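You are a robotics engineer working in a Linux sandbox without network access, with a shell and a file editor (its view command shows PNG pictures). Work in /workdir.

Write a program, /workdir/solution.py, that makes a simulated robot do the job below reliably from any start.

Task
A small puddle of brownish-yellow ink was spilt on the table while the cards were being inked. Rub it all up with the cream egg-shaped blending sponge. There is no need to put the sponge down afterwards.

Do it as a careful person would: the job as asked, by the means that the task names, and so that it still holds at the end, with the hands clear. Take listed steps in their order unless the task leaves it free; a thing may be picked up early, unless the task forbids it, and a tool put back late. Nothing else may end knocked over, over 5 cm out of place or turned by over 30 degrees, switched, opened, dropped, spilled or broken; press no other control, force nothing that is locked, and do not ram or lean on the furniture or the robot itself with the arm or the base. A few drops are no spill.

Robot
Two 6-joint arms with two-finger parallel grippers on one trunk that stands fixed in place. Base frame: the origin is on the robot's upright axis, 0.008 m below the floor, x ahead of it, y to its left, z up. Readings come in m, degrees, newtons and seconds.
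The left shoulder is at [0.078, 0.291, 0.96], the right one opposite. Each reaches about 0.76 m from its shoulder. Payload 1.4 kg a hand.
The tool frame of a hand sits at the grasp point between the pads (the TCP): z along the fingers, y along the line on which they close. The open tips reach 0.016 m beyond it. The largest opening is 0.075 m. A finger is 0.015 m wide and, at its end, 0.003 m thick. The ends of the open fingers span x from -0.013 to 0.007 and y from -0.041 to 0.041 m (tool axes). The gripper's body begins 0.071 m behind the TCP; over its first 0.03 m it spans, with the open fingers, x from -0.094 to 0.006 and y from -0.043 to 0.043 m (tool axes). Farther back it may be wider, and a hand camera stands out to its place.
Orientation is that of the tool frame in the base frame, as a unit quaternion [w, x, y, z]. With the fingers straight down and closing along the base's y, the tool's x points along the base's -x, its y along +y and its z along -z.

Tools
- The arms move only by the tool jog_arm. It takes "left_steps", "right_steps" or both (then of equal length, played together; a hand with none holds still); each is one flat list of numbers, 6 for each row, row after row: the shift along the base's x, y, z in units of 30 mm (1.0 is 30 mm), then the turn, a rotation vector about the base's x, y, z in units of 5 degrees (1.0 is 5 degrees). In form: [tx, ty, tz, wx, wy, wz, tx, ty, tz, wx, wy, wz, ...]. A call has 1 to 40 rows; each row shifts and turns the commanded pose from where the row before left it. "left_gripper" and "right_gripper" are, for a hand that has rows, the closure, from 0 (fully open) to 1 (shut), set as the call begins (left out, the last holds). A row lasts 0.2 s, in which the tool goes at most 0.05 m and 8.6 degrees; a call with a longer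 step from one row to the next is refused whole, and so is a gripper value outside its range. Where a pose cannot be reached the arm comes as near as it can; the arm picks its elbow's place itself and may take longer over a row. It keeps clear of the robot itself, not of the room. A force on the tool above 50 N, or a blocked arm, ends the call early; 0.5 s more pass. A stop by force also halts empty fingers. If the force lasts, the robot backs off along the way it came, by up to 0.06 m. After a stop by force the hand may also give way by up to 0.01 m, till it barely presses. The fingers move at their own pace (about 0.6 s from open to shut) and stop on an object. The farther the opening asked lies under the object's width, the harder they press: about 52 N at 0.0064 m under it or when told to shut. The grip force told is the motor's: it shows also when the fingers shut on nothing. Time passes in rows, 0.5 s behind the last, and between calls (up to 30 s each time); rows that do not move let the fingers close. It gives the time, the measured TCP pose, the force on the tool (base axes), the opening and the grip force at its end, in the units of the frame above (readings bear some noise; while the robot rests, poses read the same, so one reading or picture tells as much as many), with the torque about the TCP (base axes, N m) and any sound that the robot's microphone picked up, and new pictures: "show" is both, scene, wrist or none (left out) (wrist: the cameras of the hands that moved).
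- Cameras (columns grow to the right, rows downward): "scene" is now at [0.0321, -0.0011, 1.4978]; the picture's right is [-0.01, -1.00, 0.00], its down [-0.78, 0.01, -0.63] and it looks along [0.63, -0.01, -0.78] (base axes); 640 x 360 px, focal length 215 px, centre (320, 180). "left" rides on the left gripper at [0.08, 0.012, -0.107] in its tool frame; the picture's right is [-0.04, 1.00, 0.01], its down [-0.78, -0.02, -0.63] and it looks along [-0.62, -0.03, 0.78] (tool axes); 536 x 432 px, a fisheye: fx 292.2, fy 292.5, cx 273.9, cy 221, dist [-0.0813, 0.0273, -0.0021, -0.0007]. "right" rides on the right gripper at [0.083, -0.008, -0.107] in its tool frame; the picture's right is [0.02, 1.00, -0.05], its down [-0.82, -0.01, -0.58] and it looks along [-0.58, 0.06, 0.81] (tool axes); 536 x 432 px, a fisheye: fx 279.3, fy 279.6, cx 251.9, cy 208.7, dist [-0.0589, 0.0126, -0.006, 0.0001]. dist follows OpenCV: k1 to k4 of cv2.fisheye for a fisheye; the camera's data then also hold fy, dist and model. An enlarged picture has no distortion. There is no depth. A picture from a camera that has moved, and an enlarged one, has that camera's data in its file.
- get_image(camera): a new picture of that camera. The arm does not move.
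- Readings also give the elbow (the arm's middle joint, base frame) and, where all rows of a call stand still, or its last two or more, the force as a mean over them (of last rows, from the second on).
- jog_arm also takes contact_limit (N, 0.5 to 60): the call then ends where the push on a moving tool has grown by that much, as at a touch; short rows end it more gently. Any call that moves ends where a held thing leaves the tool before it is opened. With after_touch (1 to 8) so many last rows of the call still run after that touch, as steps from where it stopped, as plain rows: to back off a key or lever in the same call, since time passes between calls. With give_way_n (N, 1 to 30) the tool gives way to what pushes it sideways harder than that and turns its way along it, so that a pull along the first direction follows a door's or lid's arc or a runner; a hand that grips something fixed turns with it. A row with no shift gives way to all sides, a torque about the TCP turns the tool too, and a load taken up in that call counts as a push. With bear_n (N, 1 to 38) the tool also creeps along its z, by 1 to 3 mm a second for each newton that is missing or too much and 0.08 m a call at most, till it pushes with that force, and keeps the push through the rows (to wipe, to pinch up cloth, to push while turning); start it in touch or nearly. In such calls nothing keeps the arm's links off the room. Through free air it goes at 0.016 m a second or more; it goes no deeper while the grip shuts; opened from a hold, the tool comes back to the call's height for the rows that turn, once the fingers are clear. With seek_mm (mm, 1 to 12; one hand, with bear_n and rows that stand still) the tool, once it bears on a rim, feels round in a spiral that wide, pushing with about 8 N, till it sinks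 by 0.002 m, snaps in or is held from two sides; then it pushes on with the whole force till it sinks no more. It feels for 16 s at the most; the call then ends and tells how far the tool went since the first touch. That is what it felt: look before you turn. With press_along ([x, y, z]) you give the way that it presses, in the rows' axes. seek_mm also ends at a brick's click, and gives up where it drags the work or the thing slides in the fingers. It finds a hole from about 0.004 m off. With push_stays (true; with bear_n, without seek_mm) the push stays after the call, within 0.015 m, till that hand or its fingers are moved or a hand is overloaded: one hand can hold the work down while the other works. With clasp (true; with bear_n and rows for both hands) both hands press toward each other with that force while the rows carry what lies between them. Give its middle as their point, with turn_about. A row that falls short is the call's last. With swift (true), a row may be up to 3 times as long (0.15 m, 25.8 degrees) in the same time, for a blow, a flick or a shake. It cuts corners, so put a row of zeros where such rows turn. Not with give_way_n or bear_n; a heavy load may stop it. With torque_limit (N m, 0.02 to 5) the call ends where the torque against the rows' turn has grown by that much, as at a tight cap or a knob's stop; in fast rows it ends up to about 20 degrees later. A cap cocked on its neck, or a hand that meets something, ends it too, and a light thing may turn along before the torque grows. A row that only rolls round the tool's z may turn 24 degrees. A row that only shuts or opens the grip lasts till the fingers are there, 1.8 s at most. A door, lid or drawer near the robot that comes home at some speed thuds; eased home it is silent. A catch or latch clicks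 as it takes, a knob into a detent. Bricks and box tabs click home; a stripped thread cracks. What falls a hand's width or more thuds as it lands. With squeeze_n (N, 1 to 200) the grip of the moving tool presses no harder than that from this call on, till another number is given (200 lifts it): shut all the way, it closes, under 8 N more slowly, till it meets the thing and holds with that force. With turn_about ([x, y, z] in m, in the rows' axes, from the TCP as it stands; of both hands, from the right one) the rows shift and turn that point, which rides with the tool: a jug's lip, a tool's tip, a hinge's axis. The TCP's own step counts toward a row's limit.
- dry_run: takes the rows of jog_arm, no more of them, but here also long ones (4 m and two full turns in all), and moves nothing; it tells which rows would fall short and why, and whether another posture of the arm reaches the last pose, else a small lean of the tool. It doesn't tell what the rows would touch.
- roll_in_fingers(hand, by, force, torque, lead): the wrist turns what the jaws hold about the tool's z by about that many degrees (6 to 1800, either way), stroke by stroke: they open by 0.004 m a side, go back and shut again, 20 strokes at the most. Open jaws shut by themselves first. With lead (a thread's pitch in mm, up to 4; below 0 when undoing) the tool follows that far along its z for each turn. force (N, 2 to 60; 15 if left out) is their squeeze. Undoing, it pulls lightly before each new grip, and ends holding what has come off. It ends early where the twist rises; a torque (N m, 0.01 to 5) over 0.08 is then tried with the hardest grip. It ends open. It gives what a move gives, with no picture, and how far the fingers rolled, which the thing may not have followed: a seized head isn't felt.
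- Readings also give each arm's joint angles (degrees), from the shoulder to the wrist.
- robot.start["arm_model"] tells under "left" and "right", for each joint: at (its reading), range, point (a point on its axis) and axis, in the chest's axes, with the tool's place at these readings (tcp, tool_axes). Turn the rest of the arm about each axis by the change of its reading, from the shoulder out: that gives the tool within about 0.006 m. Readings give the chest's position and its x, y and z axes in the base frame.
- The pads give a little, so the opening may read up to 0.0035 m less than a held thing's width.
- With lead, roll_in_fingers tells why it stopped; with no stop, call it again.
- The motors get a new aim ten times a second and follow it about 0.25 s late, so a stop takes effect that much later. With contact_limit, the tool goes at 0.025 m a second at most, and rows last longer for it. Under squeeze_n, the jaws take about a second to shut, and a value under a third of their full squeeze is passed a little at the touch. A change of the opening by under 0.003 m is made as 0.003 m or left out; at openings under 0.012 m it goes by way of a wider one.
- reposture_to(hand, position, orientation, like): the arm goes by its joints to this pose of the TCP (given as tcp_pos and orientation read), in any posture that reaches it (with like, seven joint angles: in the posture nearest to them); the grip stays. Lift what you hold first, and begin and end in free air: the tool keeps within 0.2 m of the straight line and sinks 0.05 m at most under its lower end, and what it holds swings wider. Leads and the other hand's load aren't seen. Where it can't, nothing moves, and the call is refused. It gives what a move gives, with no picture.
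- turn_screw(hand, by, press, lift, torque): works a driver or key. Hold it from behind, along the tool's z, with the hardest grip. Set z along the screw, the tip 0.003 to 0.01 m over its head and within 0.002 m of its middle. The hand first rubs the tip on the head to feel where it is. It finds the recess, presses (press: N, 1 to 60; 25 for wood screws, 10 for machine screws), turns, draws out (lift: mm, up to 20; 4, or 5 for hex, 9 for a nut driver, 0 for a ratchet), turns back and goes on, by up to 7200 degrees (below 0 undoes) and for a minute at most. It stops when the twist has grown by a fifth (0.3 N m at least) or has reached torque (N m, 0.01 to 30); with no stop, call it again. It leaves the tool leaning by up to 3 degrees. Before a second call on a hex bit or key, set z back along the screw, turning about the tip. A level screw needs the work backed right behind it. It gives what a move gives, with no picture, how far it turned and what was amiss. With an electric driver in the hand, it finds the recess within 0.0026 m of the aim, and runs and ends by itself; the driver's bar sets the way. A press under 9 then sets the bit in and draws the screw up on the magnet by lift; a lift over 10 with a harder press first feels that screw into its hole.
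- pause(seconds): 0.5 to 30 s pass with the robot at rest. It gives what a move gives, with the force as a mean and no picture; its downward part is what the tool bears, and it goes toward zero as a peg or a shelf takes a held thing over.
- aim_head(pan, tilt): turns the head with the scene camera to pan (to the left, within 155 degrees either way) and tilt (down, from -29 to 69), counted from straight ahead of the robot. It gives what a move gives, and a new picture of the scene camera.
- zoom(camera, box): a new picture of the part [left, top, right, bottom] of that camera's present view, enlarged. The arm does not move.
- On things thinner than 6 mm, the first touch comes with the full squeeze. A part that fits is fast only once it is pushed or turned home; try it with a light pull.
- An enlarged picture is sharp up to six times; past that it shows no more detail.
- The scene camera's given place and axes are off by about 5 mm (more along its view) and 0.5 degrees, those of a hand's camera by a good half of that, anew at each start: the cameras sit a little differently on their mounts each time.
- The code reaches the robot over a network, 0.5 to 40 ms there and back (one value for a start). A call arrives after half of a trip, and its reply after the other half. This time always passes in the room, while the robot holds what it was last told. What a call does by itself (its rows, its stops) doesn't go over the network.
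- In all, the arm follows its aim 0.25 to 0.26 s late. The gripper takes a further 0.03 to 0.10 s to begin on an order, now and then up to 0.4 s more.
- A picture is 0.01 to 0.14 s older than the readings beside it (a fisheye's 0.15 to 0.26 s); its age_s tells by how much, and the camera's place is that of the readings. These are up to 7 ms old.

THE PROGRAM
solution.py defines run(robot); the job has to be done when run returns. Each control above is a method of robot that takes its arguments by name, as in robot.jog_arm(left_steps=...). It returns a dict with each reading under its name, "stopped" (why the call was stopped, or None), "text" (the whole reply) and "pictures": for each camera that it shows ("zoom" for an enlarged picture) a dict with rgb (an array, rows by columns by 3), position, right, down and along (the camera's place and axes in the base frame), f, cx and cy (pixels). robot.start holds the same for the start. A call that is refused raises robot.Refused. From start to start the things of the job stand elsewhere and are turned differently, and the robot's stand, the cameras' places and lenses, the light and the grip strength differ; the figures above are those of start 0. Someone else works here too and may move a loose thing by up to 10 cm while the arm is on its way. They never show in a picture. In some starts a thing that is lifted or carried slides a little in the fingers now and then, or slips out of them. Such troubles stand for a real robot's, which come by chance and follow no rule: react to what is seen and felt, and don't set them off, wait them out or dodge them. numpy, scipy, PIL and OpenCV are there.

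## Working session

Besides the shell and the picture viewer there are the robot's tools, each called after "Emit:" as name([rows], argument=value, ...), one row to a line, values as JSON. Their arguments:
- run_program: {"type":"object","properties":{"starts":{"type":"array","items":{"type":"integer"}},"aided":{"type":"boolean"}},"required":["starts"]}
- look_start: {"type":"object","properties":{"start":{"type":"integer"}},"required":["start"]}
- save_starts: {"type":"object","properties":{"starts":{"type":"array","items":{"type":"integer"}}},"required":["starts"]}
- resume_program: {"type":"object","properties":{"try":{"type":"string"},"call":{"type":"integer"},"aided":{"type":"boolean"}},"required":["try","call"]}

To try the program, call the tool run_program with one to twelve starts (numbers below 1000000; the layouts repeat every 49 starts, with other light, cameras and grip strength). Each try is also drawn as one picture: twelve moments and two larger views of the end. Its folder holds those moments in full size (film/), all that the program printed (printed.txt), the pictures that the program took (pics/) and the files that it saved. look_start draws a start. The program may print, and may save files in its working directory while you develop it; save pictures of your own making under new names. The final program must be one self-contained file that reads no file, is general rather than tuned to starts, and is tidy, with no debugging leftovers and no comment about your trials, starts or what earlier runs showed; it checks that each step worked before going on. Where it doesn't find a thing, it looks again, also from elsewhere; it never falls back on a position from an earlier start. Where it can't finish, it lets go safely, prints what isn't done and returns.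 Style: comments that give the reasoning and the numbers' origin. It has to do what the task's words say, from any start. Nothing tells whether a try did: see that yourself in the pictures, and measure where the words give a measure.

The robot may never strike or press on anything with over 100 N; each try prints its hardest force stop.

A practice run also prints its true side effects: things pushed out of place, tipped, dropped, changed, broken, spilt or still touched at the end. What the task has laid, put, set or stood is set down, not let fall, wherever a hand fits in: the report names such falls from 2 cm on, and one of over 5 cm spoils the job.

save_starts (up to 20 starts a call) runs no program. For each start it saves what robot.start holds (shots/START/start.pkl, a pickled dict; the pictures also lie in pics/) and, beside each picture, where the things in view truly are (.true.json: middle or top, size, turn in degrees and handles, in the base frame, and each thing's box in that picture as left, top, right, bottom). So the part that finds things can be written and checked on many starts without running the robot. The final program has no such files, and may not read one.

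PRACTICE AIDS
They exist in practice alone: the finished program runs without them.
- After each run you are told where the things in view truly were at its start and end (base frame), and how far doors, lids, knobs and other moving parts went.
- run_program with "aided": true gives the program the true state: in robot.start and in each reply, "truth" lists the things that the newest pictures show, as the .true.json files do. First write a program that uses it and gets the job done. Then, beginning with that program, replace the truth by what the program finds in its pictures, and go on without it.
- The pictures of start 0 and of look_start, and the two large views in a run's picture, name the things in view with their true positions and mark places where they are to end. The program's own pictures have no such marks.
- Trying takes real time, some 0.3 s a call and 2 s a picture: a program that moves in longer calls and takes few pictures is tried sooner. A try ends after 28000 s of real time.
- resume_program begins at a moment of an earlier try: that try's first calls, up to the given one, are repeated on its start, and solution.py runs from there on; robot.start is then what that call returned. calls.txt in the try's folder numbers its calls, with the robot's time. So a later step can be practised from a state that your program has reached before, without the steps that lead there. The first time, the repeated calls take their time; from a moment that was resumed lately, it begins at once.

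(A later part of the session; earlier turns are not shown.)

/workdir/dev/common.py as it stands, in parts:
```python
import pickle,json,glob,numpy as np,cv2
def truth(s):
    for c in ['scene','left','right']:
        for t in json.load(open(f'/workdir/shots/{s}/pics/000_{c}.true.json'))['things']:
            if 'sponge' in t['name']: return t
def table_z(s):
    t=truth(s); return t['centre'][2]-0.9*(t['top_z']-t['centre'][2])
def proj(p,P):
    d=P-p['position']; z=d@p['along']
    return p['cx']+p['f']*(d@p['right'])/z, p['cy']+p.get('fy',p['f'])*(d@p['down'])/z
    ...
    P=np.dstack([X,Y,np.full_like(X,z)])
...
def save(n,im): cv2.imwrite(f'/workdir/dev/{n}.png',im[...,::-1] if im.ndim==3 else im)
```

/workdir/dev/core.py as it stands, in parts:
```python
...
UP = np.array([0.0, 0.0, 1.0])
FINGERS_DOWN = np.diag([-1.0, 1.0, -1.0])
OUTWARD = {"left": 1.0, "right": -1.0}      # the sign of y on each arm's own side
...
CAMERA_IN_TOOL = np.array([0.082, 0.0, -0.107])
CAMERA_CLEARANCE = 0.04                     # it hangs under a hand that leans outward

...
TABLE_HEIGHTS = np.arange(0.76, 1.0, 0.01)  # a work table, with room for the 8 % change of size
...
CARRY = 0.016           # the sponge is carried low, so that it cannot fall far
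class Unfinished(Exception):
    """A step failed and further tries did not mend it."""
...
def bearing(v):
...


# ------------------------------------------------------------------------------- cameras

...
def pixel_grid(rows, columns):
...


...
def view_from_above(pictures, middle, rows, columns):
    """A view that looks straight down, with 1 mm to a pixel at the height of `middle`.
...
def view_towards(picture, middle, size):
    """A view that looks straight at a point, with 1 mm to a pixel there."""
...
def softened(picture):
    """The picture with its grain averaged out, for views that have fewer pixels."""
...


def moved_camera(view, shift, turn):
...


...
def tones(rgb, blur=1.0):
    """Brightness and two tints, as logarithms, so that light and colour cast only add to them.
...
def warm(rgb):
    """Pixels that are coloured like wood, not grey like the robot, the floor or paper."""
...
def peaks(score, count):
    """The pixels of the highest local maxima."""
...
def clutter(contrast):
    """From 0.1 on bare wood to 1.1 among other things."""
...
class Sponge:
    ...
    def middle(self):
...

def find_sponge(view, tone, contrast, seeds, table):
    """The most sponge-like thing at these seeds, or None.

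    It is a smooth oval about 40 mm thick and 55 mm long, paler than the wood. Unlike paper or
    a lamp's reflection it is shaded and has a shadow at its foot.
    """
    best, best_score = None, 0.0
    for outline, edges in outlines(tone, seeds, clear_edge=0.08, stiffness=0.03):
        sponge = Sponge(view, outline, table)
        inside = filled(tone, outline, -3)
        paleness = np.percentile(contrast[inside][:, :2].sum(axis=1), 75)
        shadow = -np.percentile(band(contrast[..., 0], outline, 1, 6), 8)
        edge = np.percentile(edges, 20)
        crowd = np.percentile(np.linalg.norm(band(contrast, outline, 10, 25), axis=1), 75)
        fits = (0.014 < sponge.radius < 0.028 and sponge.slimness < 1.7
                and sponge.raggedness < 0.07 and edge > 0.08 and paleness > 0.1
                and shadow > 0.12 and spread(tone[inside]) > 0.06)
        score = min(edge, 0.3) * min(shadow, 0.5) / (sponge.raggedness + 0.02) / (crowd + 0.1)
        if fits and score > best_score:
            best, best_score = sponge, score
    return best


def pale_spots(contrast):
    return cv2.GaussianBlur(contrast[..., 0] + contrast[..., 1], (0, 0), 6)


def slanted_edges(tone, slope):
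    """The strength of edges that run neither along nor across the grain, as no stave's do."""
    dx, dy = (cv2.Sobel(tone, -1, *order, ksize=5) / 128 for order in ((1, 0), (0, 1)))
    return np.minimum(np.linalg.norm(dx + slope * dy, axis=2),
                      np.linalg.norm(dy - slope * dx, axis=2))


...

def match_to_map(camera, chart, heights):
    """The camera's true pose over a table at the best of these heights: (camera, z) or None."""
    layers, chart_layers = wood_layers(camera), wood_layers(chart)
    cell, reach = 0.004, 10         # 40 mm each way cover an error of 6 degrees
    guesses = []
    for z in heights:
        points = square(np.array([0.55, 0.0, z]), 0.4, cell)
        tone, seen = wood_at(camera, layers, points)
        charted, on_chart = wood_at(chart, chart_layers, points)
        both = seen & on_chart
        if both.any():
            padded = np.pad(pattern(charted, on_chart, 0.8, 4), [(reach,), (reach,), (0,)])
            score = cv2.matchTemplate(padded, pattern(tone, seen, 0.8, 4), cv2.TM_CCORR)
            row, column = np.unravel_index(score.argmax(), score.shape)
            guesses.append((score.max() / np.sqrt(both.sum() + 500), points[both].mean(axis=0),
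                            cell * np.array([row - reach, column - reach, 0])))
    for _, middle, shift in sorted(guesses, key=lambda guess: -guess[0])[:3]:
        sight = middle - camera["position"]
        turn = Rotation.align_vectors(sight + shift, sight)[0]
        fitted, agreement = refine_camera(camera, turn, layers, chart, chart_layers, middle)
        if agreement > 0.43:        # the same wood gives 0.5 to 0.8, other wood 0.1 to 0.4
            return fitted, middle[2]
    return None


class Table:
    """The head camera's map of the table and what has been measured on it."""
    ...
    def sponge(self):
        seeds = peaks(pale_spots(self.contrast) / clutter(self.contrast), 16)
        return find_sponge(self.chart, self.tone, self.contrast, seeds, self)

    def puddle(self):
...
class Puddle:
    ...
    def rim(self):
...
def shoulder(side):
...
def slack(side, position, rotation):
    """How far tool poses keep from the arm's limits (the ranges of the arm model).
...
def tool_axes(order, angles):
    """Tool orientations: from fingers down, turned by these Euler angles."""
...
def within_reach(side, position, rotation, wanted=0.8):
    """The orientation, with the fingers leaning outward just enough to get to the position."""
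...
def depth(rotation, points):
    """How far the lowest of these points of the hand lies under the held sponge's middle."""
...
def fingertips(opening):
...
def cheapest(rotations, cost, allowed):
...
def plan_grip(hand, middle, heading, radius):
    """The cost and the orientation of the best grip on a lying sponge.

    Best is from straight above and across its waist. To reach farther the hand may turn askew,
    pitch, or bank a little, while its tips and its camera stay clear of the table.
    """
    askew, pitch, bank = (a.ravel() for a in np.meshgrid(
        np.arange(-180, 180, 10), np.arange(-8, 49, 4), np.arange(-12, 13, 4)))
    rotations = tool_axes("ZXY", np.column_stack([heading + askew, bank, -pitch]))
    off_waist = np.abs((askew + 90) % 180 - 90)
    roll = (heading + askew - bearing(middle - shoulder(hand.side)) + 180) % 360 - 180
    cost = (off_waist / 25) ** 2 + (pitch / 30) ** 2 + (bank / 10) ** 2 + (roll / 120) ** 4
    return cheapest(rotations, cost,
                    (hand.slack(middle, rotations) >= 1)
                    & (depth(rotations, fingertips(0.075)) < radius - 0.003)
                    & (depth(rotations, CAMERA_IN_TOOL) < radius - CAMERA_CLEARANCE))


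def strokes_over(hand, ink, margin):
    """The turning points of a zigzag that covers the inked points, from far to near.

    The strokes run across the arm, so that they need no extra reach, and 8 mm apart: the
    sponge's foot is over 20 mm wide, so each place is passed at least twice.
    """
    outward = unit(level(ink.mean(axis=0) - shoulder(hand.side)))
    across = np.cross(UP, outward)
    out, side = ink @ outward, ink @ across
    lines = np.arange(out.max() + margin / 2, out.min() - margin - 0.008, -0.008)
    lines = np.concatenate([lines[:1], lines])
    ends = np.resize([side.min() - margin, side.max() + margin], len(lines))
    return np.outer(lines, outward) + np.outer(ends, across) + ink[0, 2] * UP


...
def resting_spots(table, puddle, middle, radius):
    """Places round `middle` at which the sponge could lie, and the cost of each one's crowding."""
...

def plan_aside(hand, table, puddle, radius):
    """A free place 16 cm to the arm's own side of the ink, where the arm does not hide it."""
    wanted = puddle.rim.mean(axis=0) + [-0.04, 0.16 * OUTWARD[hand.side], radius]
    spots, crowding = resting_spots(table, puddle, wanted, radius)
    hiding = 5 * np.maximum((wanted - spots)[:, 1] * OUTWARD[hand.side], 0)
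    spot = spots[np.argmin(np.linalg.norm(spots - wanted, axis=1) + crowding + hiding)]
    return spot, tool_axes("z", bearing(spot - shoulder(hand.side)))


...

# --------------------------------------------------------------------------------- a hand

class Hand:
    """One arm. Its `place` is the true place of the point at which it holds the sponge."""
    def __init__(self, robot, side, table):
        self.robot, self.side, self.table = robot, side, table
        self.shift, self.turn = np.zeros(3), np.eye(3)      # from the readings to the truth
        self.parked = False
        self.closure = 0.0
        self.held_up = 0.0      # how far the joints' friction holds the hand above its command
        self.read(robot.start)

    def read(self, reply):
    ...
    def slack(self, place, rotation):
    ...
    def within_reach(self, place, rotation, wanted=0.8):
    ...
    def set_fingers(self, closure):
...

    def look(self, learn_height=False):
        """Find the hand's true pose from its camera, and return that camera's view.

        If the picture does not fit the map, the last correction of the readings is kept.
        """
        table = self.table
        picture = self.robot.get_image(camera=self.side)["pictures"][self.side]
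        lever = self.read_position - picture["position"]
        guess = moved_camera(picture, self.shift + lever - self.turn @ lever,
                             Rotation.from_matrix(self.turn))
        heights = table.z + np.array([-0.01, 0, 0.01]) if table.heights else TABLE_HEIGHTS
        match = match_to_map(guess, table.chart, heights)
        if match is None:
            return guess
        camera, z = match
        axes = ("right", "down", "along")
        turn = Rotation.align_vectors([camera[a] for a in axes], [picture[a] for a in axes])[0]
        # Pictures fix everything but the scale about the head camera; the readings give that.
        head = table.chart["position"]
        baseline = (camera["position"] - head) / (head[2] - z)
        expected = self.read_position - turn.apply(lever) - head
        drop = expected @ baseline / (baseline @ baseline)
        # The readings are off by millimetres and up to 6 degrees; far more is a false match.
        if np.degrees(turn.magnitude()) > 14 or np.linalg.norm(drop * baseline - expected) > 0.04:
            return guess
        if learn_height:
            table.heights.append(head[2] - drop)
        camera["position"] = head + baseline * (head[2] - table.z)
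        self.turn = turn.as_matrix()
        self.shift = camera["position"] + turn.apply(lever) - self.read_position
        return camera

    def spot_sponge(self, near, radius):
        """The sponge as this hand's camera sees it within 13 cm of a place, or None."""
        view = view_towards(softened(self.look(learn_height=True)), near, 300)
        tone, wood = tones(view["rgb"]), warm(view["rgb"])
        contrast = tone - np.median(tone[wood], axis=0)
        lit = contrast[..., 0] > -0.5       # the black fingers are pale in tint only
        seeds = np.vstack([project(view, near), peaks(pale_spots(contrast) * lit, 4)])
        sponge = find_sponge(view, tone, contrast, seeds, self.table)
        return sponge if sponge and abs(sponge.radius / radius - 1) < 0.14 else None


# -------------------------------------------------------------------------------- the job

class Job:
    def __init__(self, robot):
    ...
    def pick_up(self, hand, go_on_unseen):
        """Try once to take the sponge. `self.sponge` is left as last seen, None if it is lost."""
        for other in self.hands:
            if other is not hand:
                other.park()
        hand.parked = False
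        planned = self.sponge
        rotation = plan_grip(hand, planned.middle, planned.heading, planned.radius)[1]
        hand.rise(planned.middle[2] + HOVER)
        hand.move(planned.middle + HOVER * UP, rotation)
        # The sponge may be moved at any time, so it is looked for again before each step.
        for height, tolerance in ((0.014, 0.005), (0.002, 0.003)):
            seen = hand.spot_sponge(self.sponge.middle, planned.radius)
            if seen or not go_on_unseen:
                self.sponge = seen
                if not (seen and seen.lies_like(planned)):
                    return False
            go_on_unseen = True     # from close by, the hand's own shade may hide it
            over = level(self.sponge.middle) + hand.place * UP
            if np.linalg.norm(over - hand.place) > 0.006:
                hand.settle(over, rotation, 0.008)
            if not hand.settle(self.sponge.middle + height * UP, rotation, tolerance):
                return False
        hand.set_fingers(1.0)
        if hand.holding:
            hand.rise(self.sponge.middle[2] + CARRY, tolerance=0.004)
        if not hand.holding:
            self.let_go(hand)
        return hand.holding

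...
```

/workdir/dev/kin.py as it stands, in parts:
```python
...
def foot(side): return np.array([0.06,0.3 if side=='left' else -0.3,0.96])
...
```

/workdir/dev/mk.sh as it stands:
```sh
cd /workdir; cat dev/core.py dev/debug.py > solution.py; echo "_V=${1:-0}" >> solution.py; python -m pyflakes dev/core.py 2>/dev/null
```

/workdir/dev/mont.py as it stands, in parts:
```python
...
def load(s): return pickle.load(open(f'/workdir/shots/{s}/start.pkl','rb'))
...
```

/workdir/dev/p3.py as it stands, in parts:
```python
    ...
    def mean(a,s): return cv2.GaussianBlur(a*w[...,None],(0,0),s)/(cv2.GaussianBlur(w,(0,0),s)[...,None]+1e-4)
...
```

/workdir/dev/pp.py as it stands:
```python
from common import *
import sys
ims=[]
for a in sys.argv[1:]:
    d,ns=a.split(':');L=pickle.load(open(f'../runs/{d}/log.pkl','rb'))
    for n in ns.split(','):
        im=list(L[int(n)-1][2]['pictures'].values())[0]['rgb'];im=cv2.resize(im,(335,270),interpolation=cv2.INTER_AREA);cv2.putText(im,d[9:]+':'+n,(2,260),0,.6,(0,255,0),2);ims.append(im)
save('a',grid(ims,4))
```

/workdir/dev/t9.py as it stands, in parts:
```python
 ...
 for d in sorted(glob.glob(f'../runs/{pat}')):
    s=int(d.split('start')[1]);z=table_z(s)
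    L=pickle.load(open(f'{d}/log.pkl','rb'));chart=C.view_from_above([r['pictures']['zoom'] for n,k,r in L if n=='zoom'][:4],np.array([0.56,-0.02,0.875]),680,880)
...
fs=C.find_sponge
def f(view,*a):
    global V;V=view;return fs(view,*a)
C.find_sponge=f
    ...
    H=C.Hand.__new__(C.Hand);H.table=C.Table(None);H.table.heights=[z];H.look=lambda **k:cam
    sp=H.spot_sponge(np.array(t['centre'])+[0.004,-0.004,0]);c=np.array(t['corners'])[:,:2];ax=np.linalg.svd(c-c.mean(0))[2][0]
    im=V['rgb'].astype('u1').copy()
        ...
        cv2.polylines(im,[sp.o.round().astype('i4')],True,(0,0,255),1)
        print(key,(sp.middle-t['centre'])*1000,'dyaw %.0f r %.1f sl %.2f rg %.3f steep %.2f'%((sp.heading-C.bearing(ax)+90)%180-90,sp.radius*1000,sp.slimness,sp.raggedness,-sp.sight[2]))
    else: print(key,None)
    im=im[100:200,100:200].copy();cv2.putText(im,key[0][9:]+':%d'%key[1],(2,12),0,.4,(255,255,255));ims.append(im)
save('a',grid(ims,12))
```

View /workdir/dev/a.png

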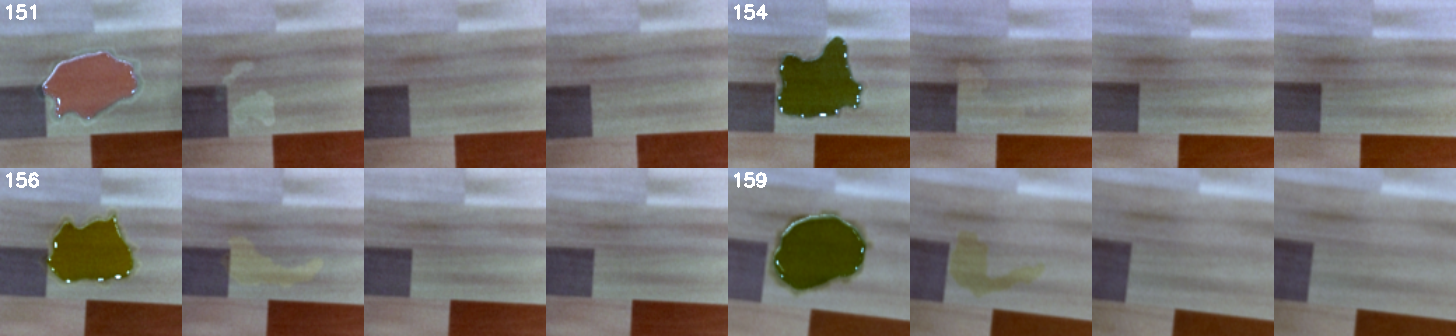

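```bash
cd /workdir/dev; cat > t12.py <<'E'
import pickle,sys,numpy as np,glob
from scipy.spatial.transform import Rotation
np.set_printoptions(precision=3,suppress=True,linewidth=200)
first=True
for pat in sys.argv[1:]:
 for d in sorted(glob.glob(f'../runs/{pat}')):
    L=pickle.load(open(d+'/log.pkl','rb'));T=[(i,t) for i,(n,k,r) in enumerate(L,1) if r.get('pictures') for t in r.get('truth',[]) if 'sponge' in t['name']]
    if first: print(T[0][1]);print(T[-1][1]);first=False
    def up(t):
        c0=np.array(T[0][1]['corners']);c=np.array(t['corners']);R=Rotation.align_vectors(c-c.mean(0),c0-c0.mean(0))[0];return np.degrees(np.arccos(R.as_matrix()[2,2].clip(-1,1)))
    o=[];l=0
    for i,t in T:
        u=up(t)
        if abs(u-l)>3:o.append('%d:%.0f'%(i,u));l=u
    print(d[8:],*o,'END %.0f'%u)
E
python t12.py '011*' '012*' '014*'
```

```text
{'name': 'egg-shaped blending sponge', 'centre': [0.641, -0.092, 0.835], 'corners': [[0.664, -0.092, 0.838], [0.651, -0.07, 0.836], [0.618, -0.095, 0.836], [0.627, -0.113, 0.831]], 'top_z': 0.855}
{'name': 'egg-shaped blending sponge', 'centre': [0.529, 0.299, 0.835], 'corners': [[0.547, 0.313, 0.836], [0.505, 0.307, 0.837], [0.504, 0.291, 0.835], [0.547, 0.285, 0.836]], 'top_z': 0.854}
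011_start16 45:16 78:11 80:17 113:11 115:16 148:6 150:23 155:5 END 5
011_start21 28:16 51:12 59:23 81:12 87:7 89:22 111:14 119:3 END 5
011_start25 51:29 69:17 75:6 77:27 95:17 101:6 103:28 121:15 127:8 136:4 END 4
011_start3 26:6 31:2 46:17 69:11 75:17 145:5 END 5
012_start62 26:11 44:17 69:9 71:17 90:12 92:17 111:13 113:6 END 7
012_start63 25:21 49:5 51:19 71:5 73:19 95:8 103:2 END 2
012_start66 32:12 44:4 63:11 103:14 105:9 END 11
012_start68 28:14 48:6 50:13 70:6 72:16 92:7 END 4
012_start69 28:25 48:11 50:26 70:11 72:25 92:11 99:5 END 5
012_start71 26:9 46:18 48:7 68:18 70:3 90:19 99:9 END 9
012_start73 27:14 32:11 66:8 68:20 87:6 89:20 111:6 END 8
012_start75 25:7 45:15 47:3 65:16 67:5 85:16 87:11 93:1 END 1
014_start150 48:24 62:9 END 9
014_start151 46:23 61:0 71:15 90:11 92:15 139:4 END 4
014_start154 37:8 49:4 75:12 97:15 99:10 146:14 148:20 153:4 END 4
014_start156 46:17 62:7 73:29 92:5 115:15 134:4 END 3
014_start159 45:6 55:19 70:10 79:16 121:12 147:4 END 4
014_start168 45:30 59:4 END 4
```

```bash
cd /workdir/dev; cat > t13.py <<'E'
from common import *
import core as C
class R: pass
rng=np.random.default_rng(0);out=[];mv=[]
for s in range(40):
    r=R();r.start=pickle.load(open(f'../shots/{s}/start.pkl','rb'));J=C.Job(r)
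    t=truth(s)
    if t is None: continue
    c=np.array(t['corners'])[:,:2];ax=np.linalg.svd(c-c.mean(0))[2][0];m=np.array(t['centre']);rad=m[2]-table_z(s)+.001
    g=lambda m,hd:min(C.plan_grip(h,m,hd,rad)[0] for h in J.hands)
    dx=0
    while np.isfinite(g(m+[dx,0,0],C.bearing(ax))):dx+=.005
    out.append((round(dx*1000),s,round(float(g(m,C.bearing(ax))),1)))
    for _ in range(10):
        a=rng.uniform(0,6.28);mv.append(g(m+rng.uniform(.03,.1)*np.array([np.cos(a),np.sin(a),0]),rng.uniform(0,180)))
print(sorted(out));print('moved infeasible',np.mean(~np.isfinite(mv)),'cost>4',np.mean(np.array(mv)>4))
E
python t13.py; python pp.py 014_start159:15,22,33,49 014_start168:19,22 014_start151:17 013_start121:19;  grep -E "^#(15|22|49) " ../runs/014_start159/dbg.txt | cut -c1-170;  grep -E "^#(17|19|22|39) " ../runs/014_start168/dbg.txt | cut -c1-170
```

```text
[(25, 25, 1.9), (50, 16, 1.4), (55, 18, 2.1), (70, 23, 1.5), (75, 32, 2.1), (80, 12, 1.1), (90, 36, 1.1), (100, 3, 1.2), (100, 33, 0.8), (105, 6, 1.7), (105, 21, 1.5), (105, 26, 1.8), (115, 17, 0.4), (115, 30, 0.8), (120, 29, 0.4), (120, 37, 1.2), (130, 4, 0.6), (130, 39, 0.4), (135, 20, 0.4), (135, 27, 0.5), (140, 24, 0.4), (145, 10, 0.3), (155, 38, 0.4), (160, 2, 0.9), (170, 11, 0.2), (170, 35, 0.3), (210, 9, 0.3), (210, 13, 0.1), (215, 14, 0.1), (215, 15, 0.1), (220, 1, 0.1), (220, 5, 0.0), (225, 8, 0.2), (235, 0, 0.0), (240, 22, 0.1), (240, 34, 0.0), (265, 19, 0.0), (290, 28, 0.0), (295, 7, 0.3), (315, 31, 0.0)]
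moved infeasible 0.0275 cost>4 0.0425
#15 23.6 look ok q0.75 z 0.8994 shift [ 2. 17. -1.] turn [-3.  -3.6  3.3] | right place [ 0.608 -0.064  0.985] h 85.4 tip 71.0 lean 42 roll -13 span 0.504 w 0.0749
#15 23.6 spot_sponge None truth [0.571, -0.053, 0.927]
#15 23.6 pick_up False right place [ 0.608 -0.064  0.985] h 85.4 tip 71.0 lean 42 roll -13 span 0.504 w 0.0749
#22 37.4 look ok q0.63 z 0.9005 shift [-1. 15. -5.] turn [-1.3 -0.1 -0.5] | left place [ 0.569 -0.032  0.975] h 74.9 tip 62.1 lean 46 roll 14 span 0.507 w 0.0749
#22 37.4 spot_sponge None truth [0.571, -0.053, 0.927]
#22 37.4 pick_up False left place [ 0.569 -0.032  0.975] h 74.9 tip 62.1 lean 46 roll 14 span 0.507 w 0.0749
#49 84.3 look ok q0.56 z 0.9022 shift [-3. 13. -3.] turn [-1.6 -0.3 -0.3] | left place [0.578 0.036 0.938] h 35.4 tip 21.2 lean 36 roll 20 span 0.509 w 0.0746
#49 84.3 spot_sponge None truth [0.577, 0.021, 0.927]
#17 31.2 look ok q0.51 z 0.9200 shift [ 6. -2. -2.] turn [1.8 0.3 0.1] | left place [ 0.579 -0.079  1.   ] h 79.8 tip 60.0 lean 48 roll -23 span 0.512 w 0.0749
#17 31.2 spot_sponge [ 0.549 -0.055  0.94 ] h-85 r0.0205 sl1.32 rg0.029 truth [0.545, -0.053, 0.934]
#17 31.2 pick_up False left place [ 0.579 -0.079  1.   ] h 79.8 tip 60.0 lean 48 roll -23 span 0.512 w 0.0749
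#17 31.2 choose_hands ['left', 'left', 2.3, 2.0, 6.4, inf]
#19 33.6 look FAIL q0.40 z 0.9200 shift [ 6. -2. -2.] turn [1.8 0.3 0.1] | left place [ 0.546 -0.059  0.985] h 65.0 tip 50.9 lean 48 roll -34 span 0.501 w 0.0749
#19 33.6 spot_sponge [ 0.549 -0.05   0.94 ] h-85 r0.0203 sl1.19 rg0.023 truth [0.545, -0.053, 0.934]
#22 37.5 look FAIL q0.09 z 0.9200 shift [ 6. -2. -2.] turn [1.8 0.3 0.1] | left place [ 0.547 -0.05   0.956] h 36.5 tip 24.1 lean 44 roll -36 span 0.508 w 0.0749
#22 37.5 spot_sponge [ 0.549 -0.048  0.94 ] h-85 r0.0198 sl1.16 rg0.015 truth [0.545, -0.053, 0.934]
#39 64.9 look FAIL q0.40 z 0.9211 shift [ 5. -4. -1.] turn [1.4 0.7 0.2] | left place [0.619 0.007 0.96 ] h 38.7 tip 24.0 lean 44 roll -24 span 0.510 w 0.0749
#39 64.9 spot_sponge [0.619 0.008 0.941] h-74 r0.0196 sl1.25 rg0.027 truth [0.618, 0.011, 0.934]
```

View /workdir/dev/a.png

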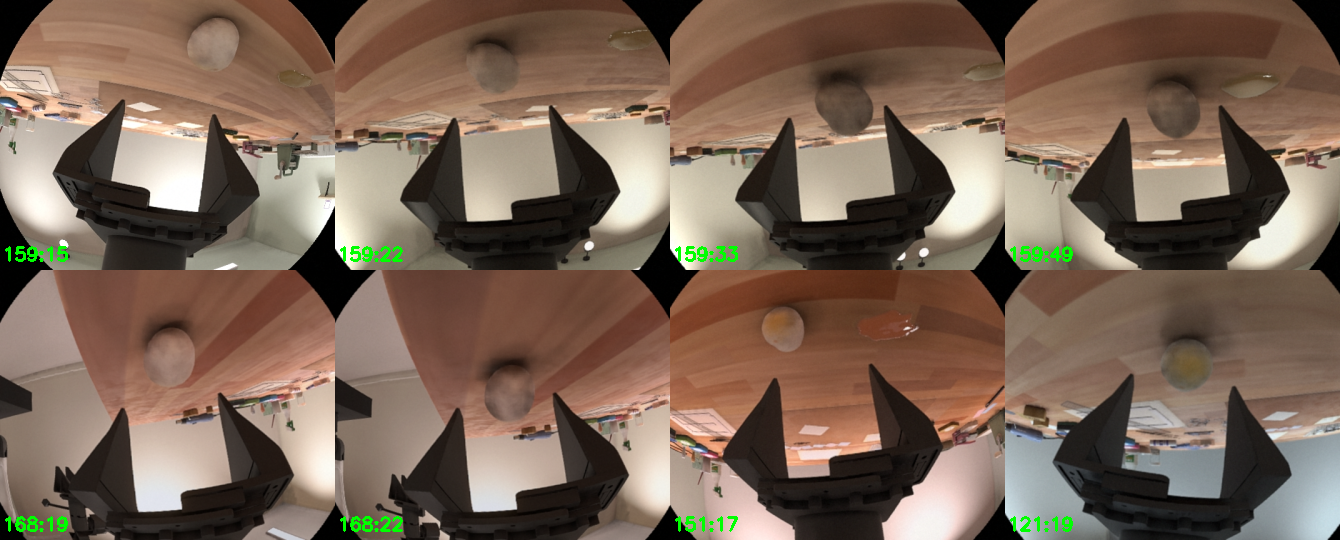

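```bash
cd /workdir/dev; cp core.py core_v2.py; python - <<'E'
s=open('core.py').read()
s=s.replace("def find_sponge(view, tone, contrast, seeds, table):","def find_sponge(view, tone, contrast, seeds, table, radii, least_pale):")
s=s.replace('''    It is a smooth oval about 40 mm thick and 55 mm long, paler than the wood. Unlike paper or
    a lamp's reflection it is shaded and has a shadow at its foot.
''','''    It is a smooth, pale oval, about a third longer than it is thick. Unlike paper, ink or a
    lamp's reflection it is shaded and has a shadow at its foot.
''')
s=s.replace("(0.014 < sponge.radius < 0.028 and","(radii[0] < sponge.radius < radii[1] and").replace("paleness > 0.1\n","paleness > least_pale\n")
s=s.replace('''        return find_sponge(self.chart, self.tone, self.contrast, seeds, self)
''','''        return find_sponge(self.chart, self.tone, self.contrast, seeds, self,
                           radii=(0.014, 0.028), least_pale=0.1)    # it is some 40 mm thick
''')
s=s.replace('''        seeds = peaks(pale_spots(self.contrast) / clutter(self.contrast), 16)
''','''        pale = cv2.GaussianBlur(self.contrast[..., :2].sum(axis=2), (0, 0), 6)
        seeds = peaks(pale / clutter(self.contrast), 16)
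''')
a=s.index("def pale_spots");b=s.index("def slanted_edges");s=s[:a]+s[b:]
a=s.index("    def spot_sponge");b=s.index("# -------------------------------------------------------------------------------- the job")
s=s[:a]+'''    def spot_sponge(self, near, radius):
        """The sponge as this hand's camera sees it within 8 cm of a place, or None.

        In the hand's shade it may be darker than the wood, so its known size counts instead.
        """
        view = view_towards(softened(self.look(learn_height=True)), near, 240)
        tone = tones(view["rgb"])
        contrast = tone - np.median(tone[warm(view["rgb"])], axis=0)
        seeds = pixel_grid(7, 7).reshape(-1, 2) * 24 + 48
        return find_sponge(view, tone, contrast, seeds, self.table,
                           radii=(0.86 * radius, 1.14 * radius), least_pale=-0.7)


'''+s[b:]
a=s.index("    askew, pitch, bank = ");b=s.index("def strokes_over")
s=s[:a]+'''    askew, pitch, bank = (a.ravel() for a in np.meshgrid(
        np.arange(-180, 180, 10), np.arange(-8, 57, 4), np.arange(-20, 21, 4)))
    rotations = tool_axes("ZXY", np.column_stack([heading + askew, bank, -pitch]))
    off_waist = np.abs((askew + 90) % 180 - 90)
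    roll = (heading + askew - bearing(middle - shoulder(hand.side)) + 180) % 360 - 180
    cost = (off_waist / 25) ** 2 + (pitch / 30) ** 2 + (bank / 10) ** 2 + (roll / 120) ** 4
    reach = hand.slack(middle, rotations)
    tips = radius - depth(rotations, fingertips(0.075))
    camera = radius - depth(rotations, CAMERA_IN_TOOL)
    # Smaller margins are a last resort for a sponge at the very end of the reach.
    tight = (reach < 1) | (tips < 0.003) | (camera < CAMERA_CLEARANCE)
    return cheapest(rotations, cost + 10 * tight,
                    (reach > 0.5) & (tips > -0.001) & (camera > 0.7 * CAMERA_CLEARANCE))


'''+s[b:]

a=s.index("def plan_aside");b=s.index("# --------------------------------------------------------------------------------- a hand")
s=s[:a]+'''def ways_to_lay(hand, spot, radius):
    """Costs and orientations in which a hand can lay the held sponge down at a spot.

    The hand keeps the tilt of its grip if it can, so that the egg lies as it lay and stays put.
    """
    for turn in range(-180, 180, 20):
        lying = Rotation.from_euler("z", turn, degrees=True).as_matrix() @ hand.grip_rotation
        rotation = hand.within_reach(spot + CARRY * UP, lying)
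        tipped = angle_between(rotation, lying)
        camera_clear = tipped < 1 or depth(rotation, CAMERA_IN_TOOL) < radius - CAMERA_CLEARANCE
        if camera_clear and hand.slack(spot, rotation) >= 0.8:
            yield (tipped / 15) ** 2 + (angle_between(rotation, hand.rotation) / 200) ** 2, rotation


def plan_aside(hand, table, puddle, radius):
    """A free place 16 cm to the arm's own side of the ink, where the arm does not hide it."""
    wanted = puddle.rim.mean(axis=0) + [-0.04, 0.16 * OUTWARD[hand.side], radius]
    spots, crowding = resting_spots(table, puddle, wanted, radius)
    hiding = 5 * np.maximum((wanted - spots)[:, 1] * OUTWARD[hand.side], 0)
    far = 2 * np.maximum(np.linalg.norm(spots - shoulder(hand.side), axis=1) - UPRIGHT_REACH, 0)
    for spot in spots[np.argsort(np.linalg.norm(spots - wanted, axis=1) + crowding + hiding + far)]:
        for _, rotation in sorted(ways_to_lay(hand, spot, radius), key=lambda way: way[0]):
            if rotation[1, 2] * OUTWARD[hand.side] < 0.1:   # the wrist does not hang over the ink
                return spot, rotation
    raise Unfinished("there is no free place for the sponge beside the ink")


def plan_handover(giver, taker, table, puddle, radius):
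    """Where and how turned to set the held sponge down, so that the other hand grips it best."""
    spots, crowding = resting_spots(table, puddle, np.array([0.5, 0.0, 0.0]), radius)
    stretch = np.maximum(np.linalg.norm(spots - shoulder(taker.side), axis=1),
                         np.linalg.norm(spots - shoulder(giver.side), axis=1) - 0.03)
    options = [(cost + plan_grip(taker, spot, bearing(rotation[:, 1]) + 90, radius)[0],
                spot, rotation)
               for spot in spots[np.argsort(np.maximum(stretch, 0.45) + crowding)[:3]]
               for cost, rotation in ways_to_lay(giver, spot, radius)]
    if not options:
        raise Unfinished("there is no free place at which to pass the sponge to the other hand")
    return min(options, key=lambda option: option[0])[1:]


'''+s[b:]
s=s.replace('''# ------------------------------------------------------------------------------- cameras''','''def angle_between(a, b):
    """The angle of the turn from one orientation to another."""
    return np.degrees(Rotation.from_matrix(a @ b.T).magnitude())


# ------------------------------------------------------------------------------- cameras''')
s=s.replace("CAMERA_CLEARANCE = 0.04 ","UPRIGHT_REACH = 0.47                        # from the shoulder, with the fingers nearly upright\nCAMERA_CLEARANCE = 0.04 ")
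s=s.replace('''        self.closure = 0.0
        self.held_up''','''        self.closure = 0.0
        self.grip_rotation = FINGERS_DOWN
        self.held_up''')
s=s.replace('''        hand.set_fingers(1.0)
        if hand.holding:''','''        hand.set_fingers(1.0)
        hand.grip_rotation = hand.rotation
        if hand.holding:''')
open('core.py','w').write(s)
t=open('t9.py').read()
t=t.replace("z=table_z(s)","z=table_z(s%49)").replace("+[0.004,-0.004,0])","+[0.02,-0.03,0],(t['top_z']-z)/2)").replace("print(key,(sp","_=max(abs(sp.middle-t['centre']))>.014 and print(key,(sp").replace("im[100:200,100:200].copy()","cv2.resize(im,(110,110))").replace("ims.append(im)","ims+=[im]*(not sp or bool(max(abs(sp.middle-t['centre']))>.014))").replace("save('a'","print(len(S));save('a'")
open('t9.py','w').write(t)
E
python t13.py | cut -c1-300; time python t9.py '011*' '012*' '014*'
```

```text
[(55, 25, 1.9), (75, 16, 1.4), (85, 18, 2.1), (100, 23, 1.5), (105, 32, 2.1), (110, 12, 1.1), (115, 36, 1.1), (125, 33, 0.8), (130, 3, 1.2), (135, 6, 1.7), (135, 21, 1.5), (135, 26, 1.8), (140, 30, 0.8), (145, 17, 0.4), (145, 37, 1.2), (150, 29, 0.4), (160, 4, 0.6), (160, 27, 0.5), (160, 39, 0.4), (
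moved infeasible 0.005 cost>4 0.0425Traceback (most recent call last):
  File "/workdir/dev/t9.py", line 28, in <module>
    sp=H.spot_sponge(np.array(t['centre'])+[0.02,-0.03,0],(t['top_z']-z)/2);c=np.array(t['corners'])[:,:2];ax=np.linalg.svd(c-c.mean(0))[2][0]
  File "/workdir/dev/core.py", line 938, in spot_sponge
    return find_sponge(view, tone, contrast, seeds, self.table,
                       radii=(0.86 * radius, 1.14 * radius), least_pale=-0.7)
TypeError: f() got an unexpected keyword argument 'radii'

real	0m28.651s
user	0m44.795s
sys	0m0.483s
```

View /workdir/dev/a.png

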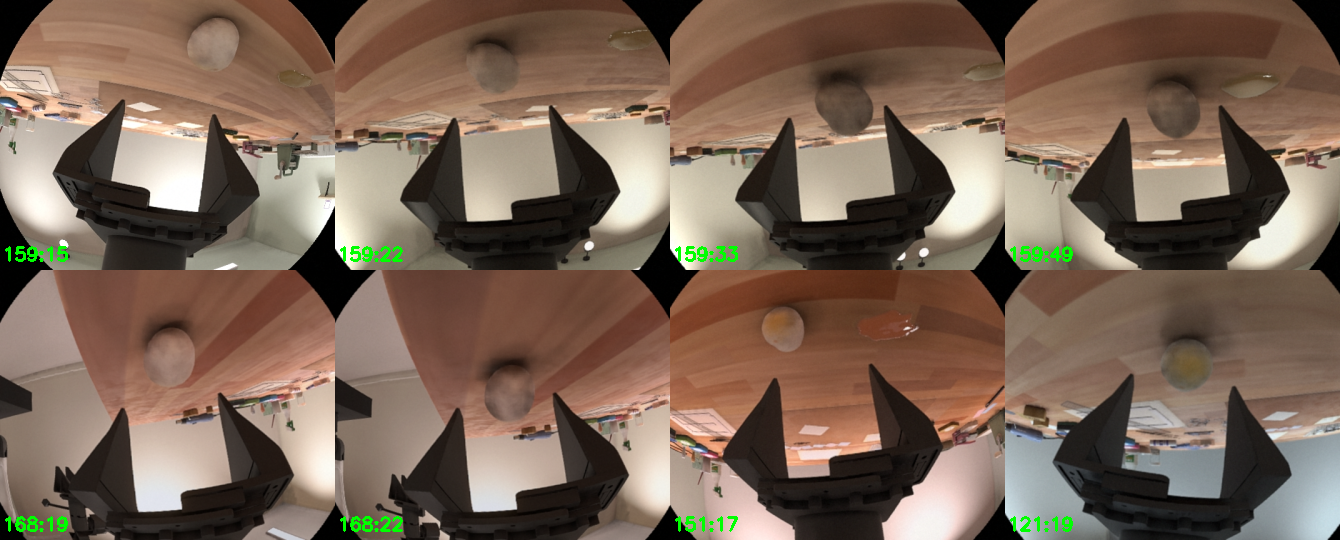

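```bash
cd /workdir/dev; sed -i 's/def f(view,\*a):/def f(view,*a,**k):/; s/fs(view,\*a)/fs(view,*a,**k)/' t9.py; time python t9.py
```

```text
('010_start16', 21) None
('010_start16', 27) None
('010_start16', 33) None
('010_start16', 37) None
('010_start16', 47) [30. 22.  4.] dyaw -5 r 21.5 sl 1.27 rg 0.026 steep 0.54
('011_start16', 20) None
('011_start16', 34) None
('011_start21', 20) [  4. -16.   2.] dyaw 8 r 23.0 sl 1.21 rg 0.018 steep 0.35
('011_start3', 34) [  1. -19.   3.] dyaw 4 r 22.7 sl 1.11 rg 0.020 steep 0.61
('011_start3', 37) [  4. -15.   3.] dyaw 2 r 22.7 sl 1.08 rg 0.021 steep 0.49
('012_start66', 17) [-15.   5.   0.] dyaw 1 r 19.3 sl 1.28 rg 0.028 steep 0.69
('012_start66', 20) [-15.   5.   0.] dyaw -0 r 18.9 sl 1.25 rg 0.018 steep 0.57
('012_start75', 17) [-14.   6.  -0.] dyaw 6 r 18.9 sl 1.29 rg 0.027 steep 0.63
('012_start75', 19) [-14.   6.  -0.] dyaw 8 r 18.5 sl 1.25 rg 0.021 steep 0.47
('012_start75', 93) [-16.  -1.   0.] dyaw 2 r 19.2 sl 1.34 rg 0.033 steep 0.84
('014_start150', 42) None
('014_start156', 26) [ -9. -14.   1.] dyaw -8 r 19.5 sl 1.04 rg 0.014 steep 0.58
('014_start168', 22) [  2. -16.   2.] dyaw 7 r 23.0 sl 1.14 rg 0.015 steep 0.24
('014_start168', 36) [  5. -15.   2.] dyaw 11 r 22.4 sl 1.27 rg 0.026 steep 0.40
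('014_start168', 39) [  7. -16.   2.] dyaw 15 r 22.5 sl 1.25 rg 0.026 steep 0.27
129
real	0m36.790s
user	0m36.515s
sys	0m0.460s
```

View /workdir/dev/a.png

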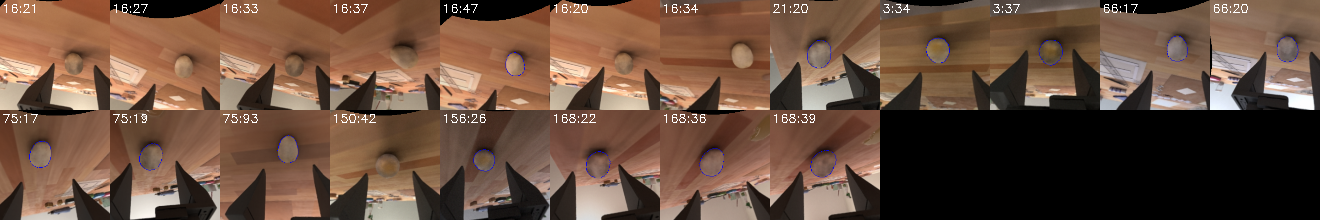

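```bash
cd /workdir/dev; python - <<'E'
s=open('core.py').read()
s=s.replace("UPRIGHT_REACH = 0.47                        # from the shoulder, with the fingers nearly upright\n","")
s=s.replace('''    far = 2 * np.maximum(np.linalg.norm(spots - shoulder(hand.side), axis=1) - UPRIGHT_REACH, 0)
''','').replace(" + crowding + hiding + far)]"," + crowding + hiding)]")
s=s.replace('''    The hand keeps the tilt of its grip if it can, so that the egg lies as it lay and stays put.
''','''    The hand keeps the tilt of its grip if it can, so that the egg lies as it lay. Tipped
    lengthwise the egg rocks back; rolled sideways it does not.
''')
s=s.replace('''            yield (tipped / 15) ** 2 + (angle_between(rotation, hand.rotation) / 200) ** 2, rotation
''','''            rolled = np.degrees(rotation[2, 1] - lying[2, 1])
            swung = angle_between(rotation, hand.rotation)
            yield (tipped / 20) ** 2 + (rolled / 5) ** 2 + (swung / 200) ** 2, rotation
''')
a=s.index("    def look(self");b=s.index("    def spot_sponge")
s=s[:a]+'''    def look(self, learn_height=False):
        """Find the hand's true pose from its camera, and return that camera's view.

        The search starts from the last correction of the readings, then from 4 degrees off it
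        each way. If the picture fits the map from none of these, that correction is kept.
        """
        table, axes = self.table, ("right", "down", "along")
        picture = self.robot.get_image(camera=self.side)["pictures"][self.side]
        lever, head = self.read_position - picture["position"], table.chart["position"]
        heights = table.z + np.array([-0.01, 0, 0.01]) if table.heights else TABLE_HEIGHTS
        nudges = Rotation.from_rotvec(4 * np.vstack([0 * UP, np.eye(3), -np.eye(3)]), degrees=True)
        guesses = [moved_camera(picture, self.shift + lever - turn.apply(lever), turn)
                   for turn in nudges * Rotation.from_matrix(self.turn)]
        for camera, z in (fit for guess in guesses for fit in fits(guess, table.chart, heights)):
            turn = Rotation.align_vectors([camera[a] for a in axes], [picture[a] for a in axes])[0]
            # Pictures fix everything but the scale about the head camera; the readings give that.
            baseline = (camera["position"] - head) / (head[2] - z)
            expected = self.read_position - turn.apply(lever) - head
            drop = expected @ baseline / (baseline @ baseline)
            miss = np.linalg.norm(drop * baseline - expected)
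            # The readings are off by millimetres and about 6 degrees; far more is a false fit.
            if miss < 0.04 and np.degrees(turn.magnitude()) < 14:
                if learn_height:
                    table.heights.append(head[2] - drop)
                camera["position"] = head + baseline * (head[2] - table.z)
                self.turn = turn.as_matrix()
                self.shift = camera["position"] + turn.apply(lever) - self.read_position
                return camera
        return guesses[0]

'''+s[b:]
s=s.replace('''def match_to_map(camera, chart, heights):
    """The camera's true pose over a table at the best of these heights: (camera, z) or None."""''','''def fits(camera, chart, heights):
    """Poses in which a camera's picture fits the map, each with the height assumed for it."""''')
s=s.replace('''            return fitted, middle[2]
    return None
''','''            yield fitted, middle[2]
''')
s=s.replace("        fits = (radii[0]","        alike = (radii[0]").replace('''                and sponge.raggedness < 0.07''','''                 and sponge.raggedness < 0.07''').replace('''                and shadow > 0.12''','''                 and shadow > 0.12''').replace("if fits and score","if alike and score")
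open('core.py','w').write(s)
E
cat > t14.py <<'E'
from common import *
import core as C,sys,time
from scipy.spatial.transform import Rotation
np.set_printoptions(precision=1,suppress=True)
for d,ns in [('010_start16',(21,27,37,47)),('011_start16',(20,34)),('011_start21',(20,)),('011_start3',(26,34,37)),('014_start168',(19,22,36,39)),('014_start150',(42,))]:
    L=pickle.load(open(f'../runs/{d}/log.pkl','rb'));z=table_z(int(d.split('start')[1])%49)
    T=C.Table(None);T.chart=C.view_from_above([r['pictures']['zoom'] for n,k,r in L if n=='zoom'][:4],np.array([0.56,-0.02,0.875]),680,880);T.heights=[z]
    for n in ns:
        side=L[n-1][1]['camera']
        class R: start=L[n-2][2];get_image=lambda s,**k:L[n-1][2]
        Q=[];rc=C.refine_camera
        def f(*a): r=rc(*a);Q.append(r[1]);return r
        C.refine_camera=f
        H=C.Hand(R(),side,T);t=time.time();H.look();C.refine_camera=rc
        print(d,n,len(Q),'%.2f %.2f'%(Q[-1],max(Q)),H.shift*1000,Rotation.from_matrix(H.turn).as_rotvec(degrees=True),'%.1fs'%(time.time()-t))
E
python t14.py; sh mk.sh 0
```

```text
010_start16 21 1 0.64 0.64 [  3.1  -8.8 -15.1] [-2.7  5.2  4.1] 0.3s
010_start16 27 6 0.71 0.71 [  6.2 -10.7 -15.8] [-2.9  5.2  3.8] 1.6s
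010_start16 37 8 0.67 0.67 [  5.2 -13.3 -16.3] [-3.5  7.1  3.5] 2.1s
010_start16 47 2 0.72 0.72 [  3.9 -10.7 -14.6] [-3.   5.1  3.8] 0.6s
011_start16 20 1 0.66 0.66 [  3.5  -8.9 -15. ] [-2.7  5.   4.1] 0.3s
011_start16 34 11 0.66 0.66 [ 15.3 -16.7 -16.1] [-5.3  4.2  4. ] 2.9s
011_start21 20 1 0.54 0.54 [ 5.   5.1 -9. ] [1.6 0.5 0.4] 0.3s
011_start3 26 21 0.26 0.41 [0. 0. 0.] [0. 0. 0.] 5.1s
011_start3 34 3 0.44 0.44 [  4.9   2.8 -12. ] [ 3.3  2.4 -1.5] 0.8s
011_start3 37 4 0.59 0.59 [ 1.2 15.2 -9.4] [ 3.7  3.  -1.1] 1.0s
014_start168 19 21 0.29 0.40 [0. 0. 0.] [0. 0. 0.] 5.5s
014_start168 22 21 0.27 0.32 [0. 0. 0.] [0. 0. 0.] 5.1s
014_start168 36 1 0.52 0.52 [12.1 -2.2 -7.2] [1.4 0.7 0.2] 0.3s
014_start168 39 21 0.15 0.40 [0. 0. 0.] [0. 0. 0.] 5.1s
014_start150 42 4 0.57 0.57 [ -2.8  10.3 -14.5] [ 3.6  2.4 -1.1] 1.0s
```

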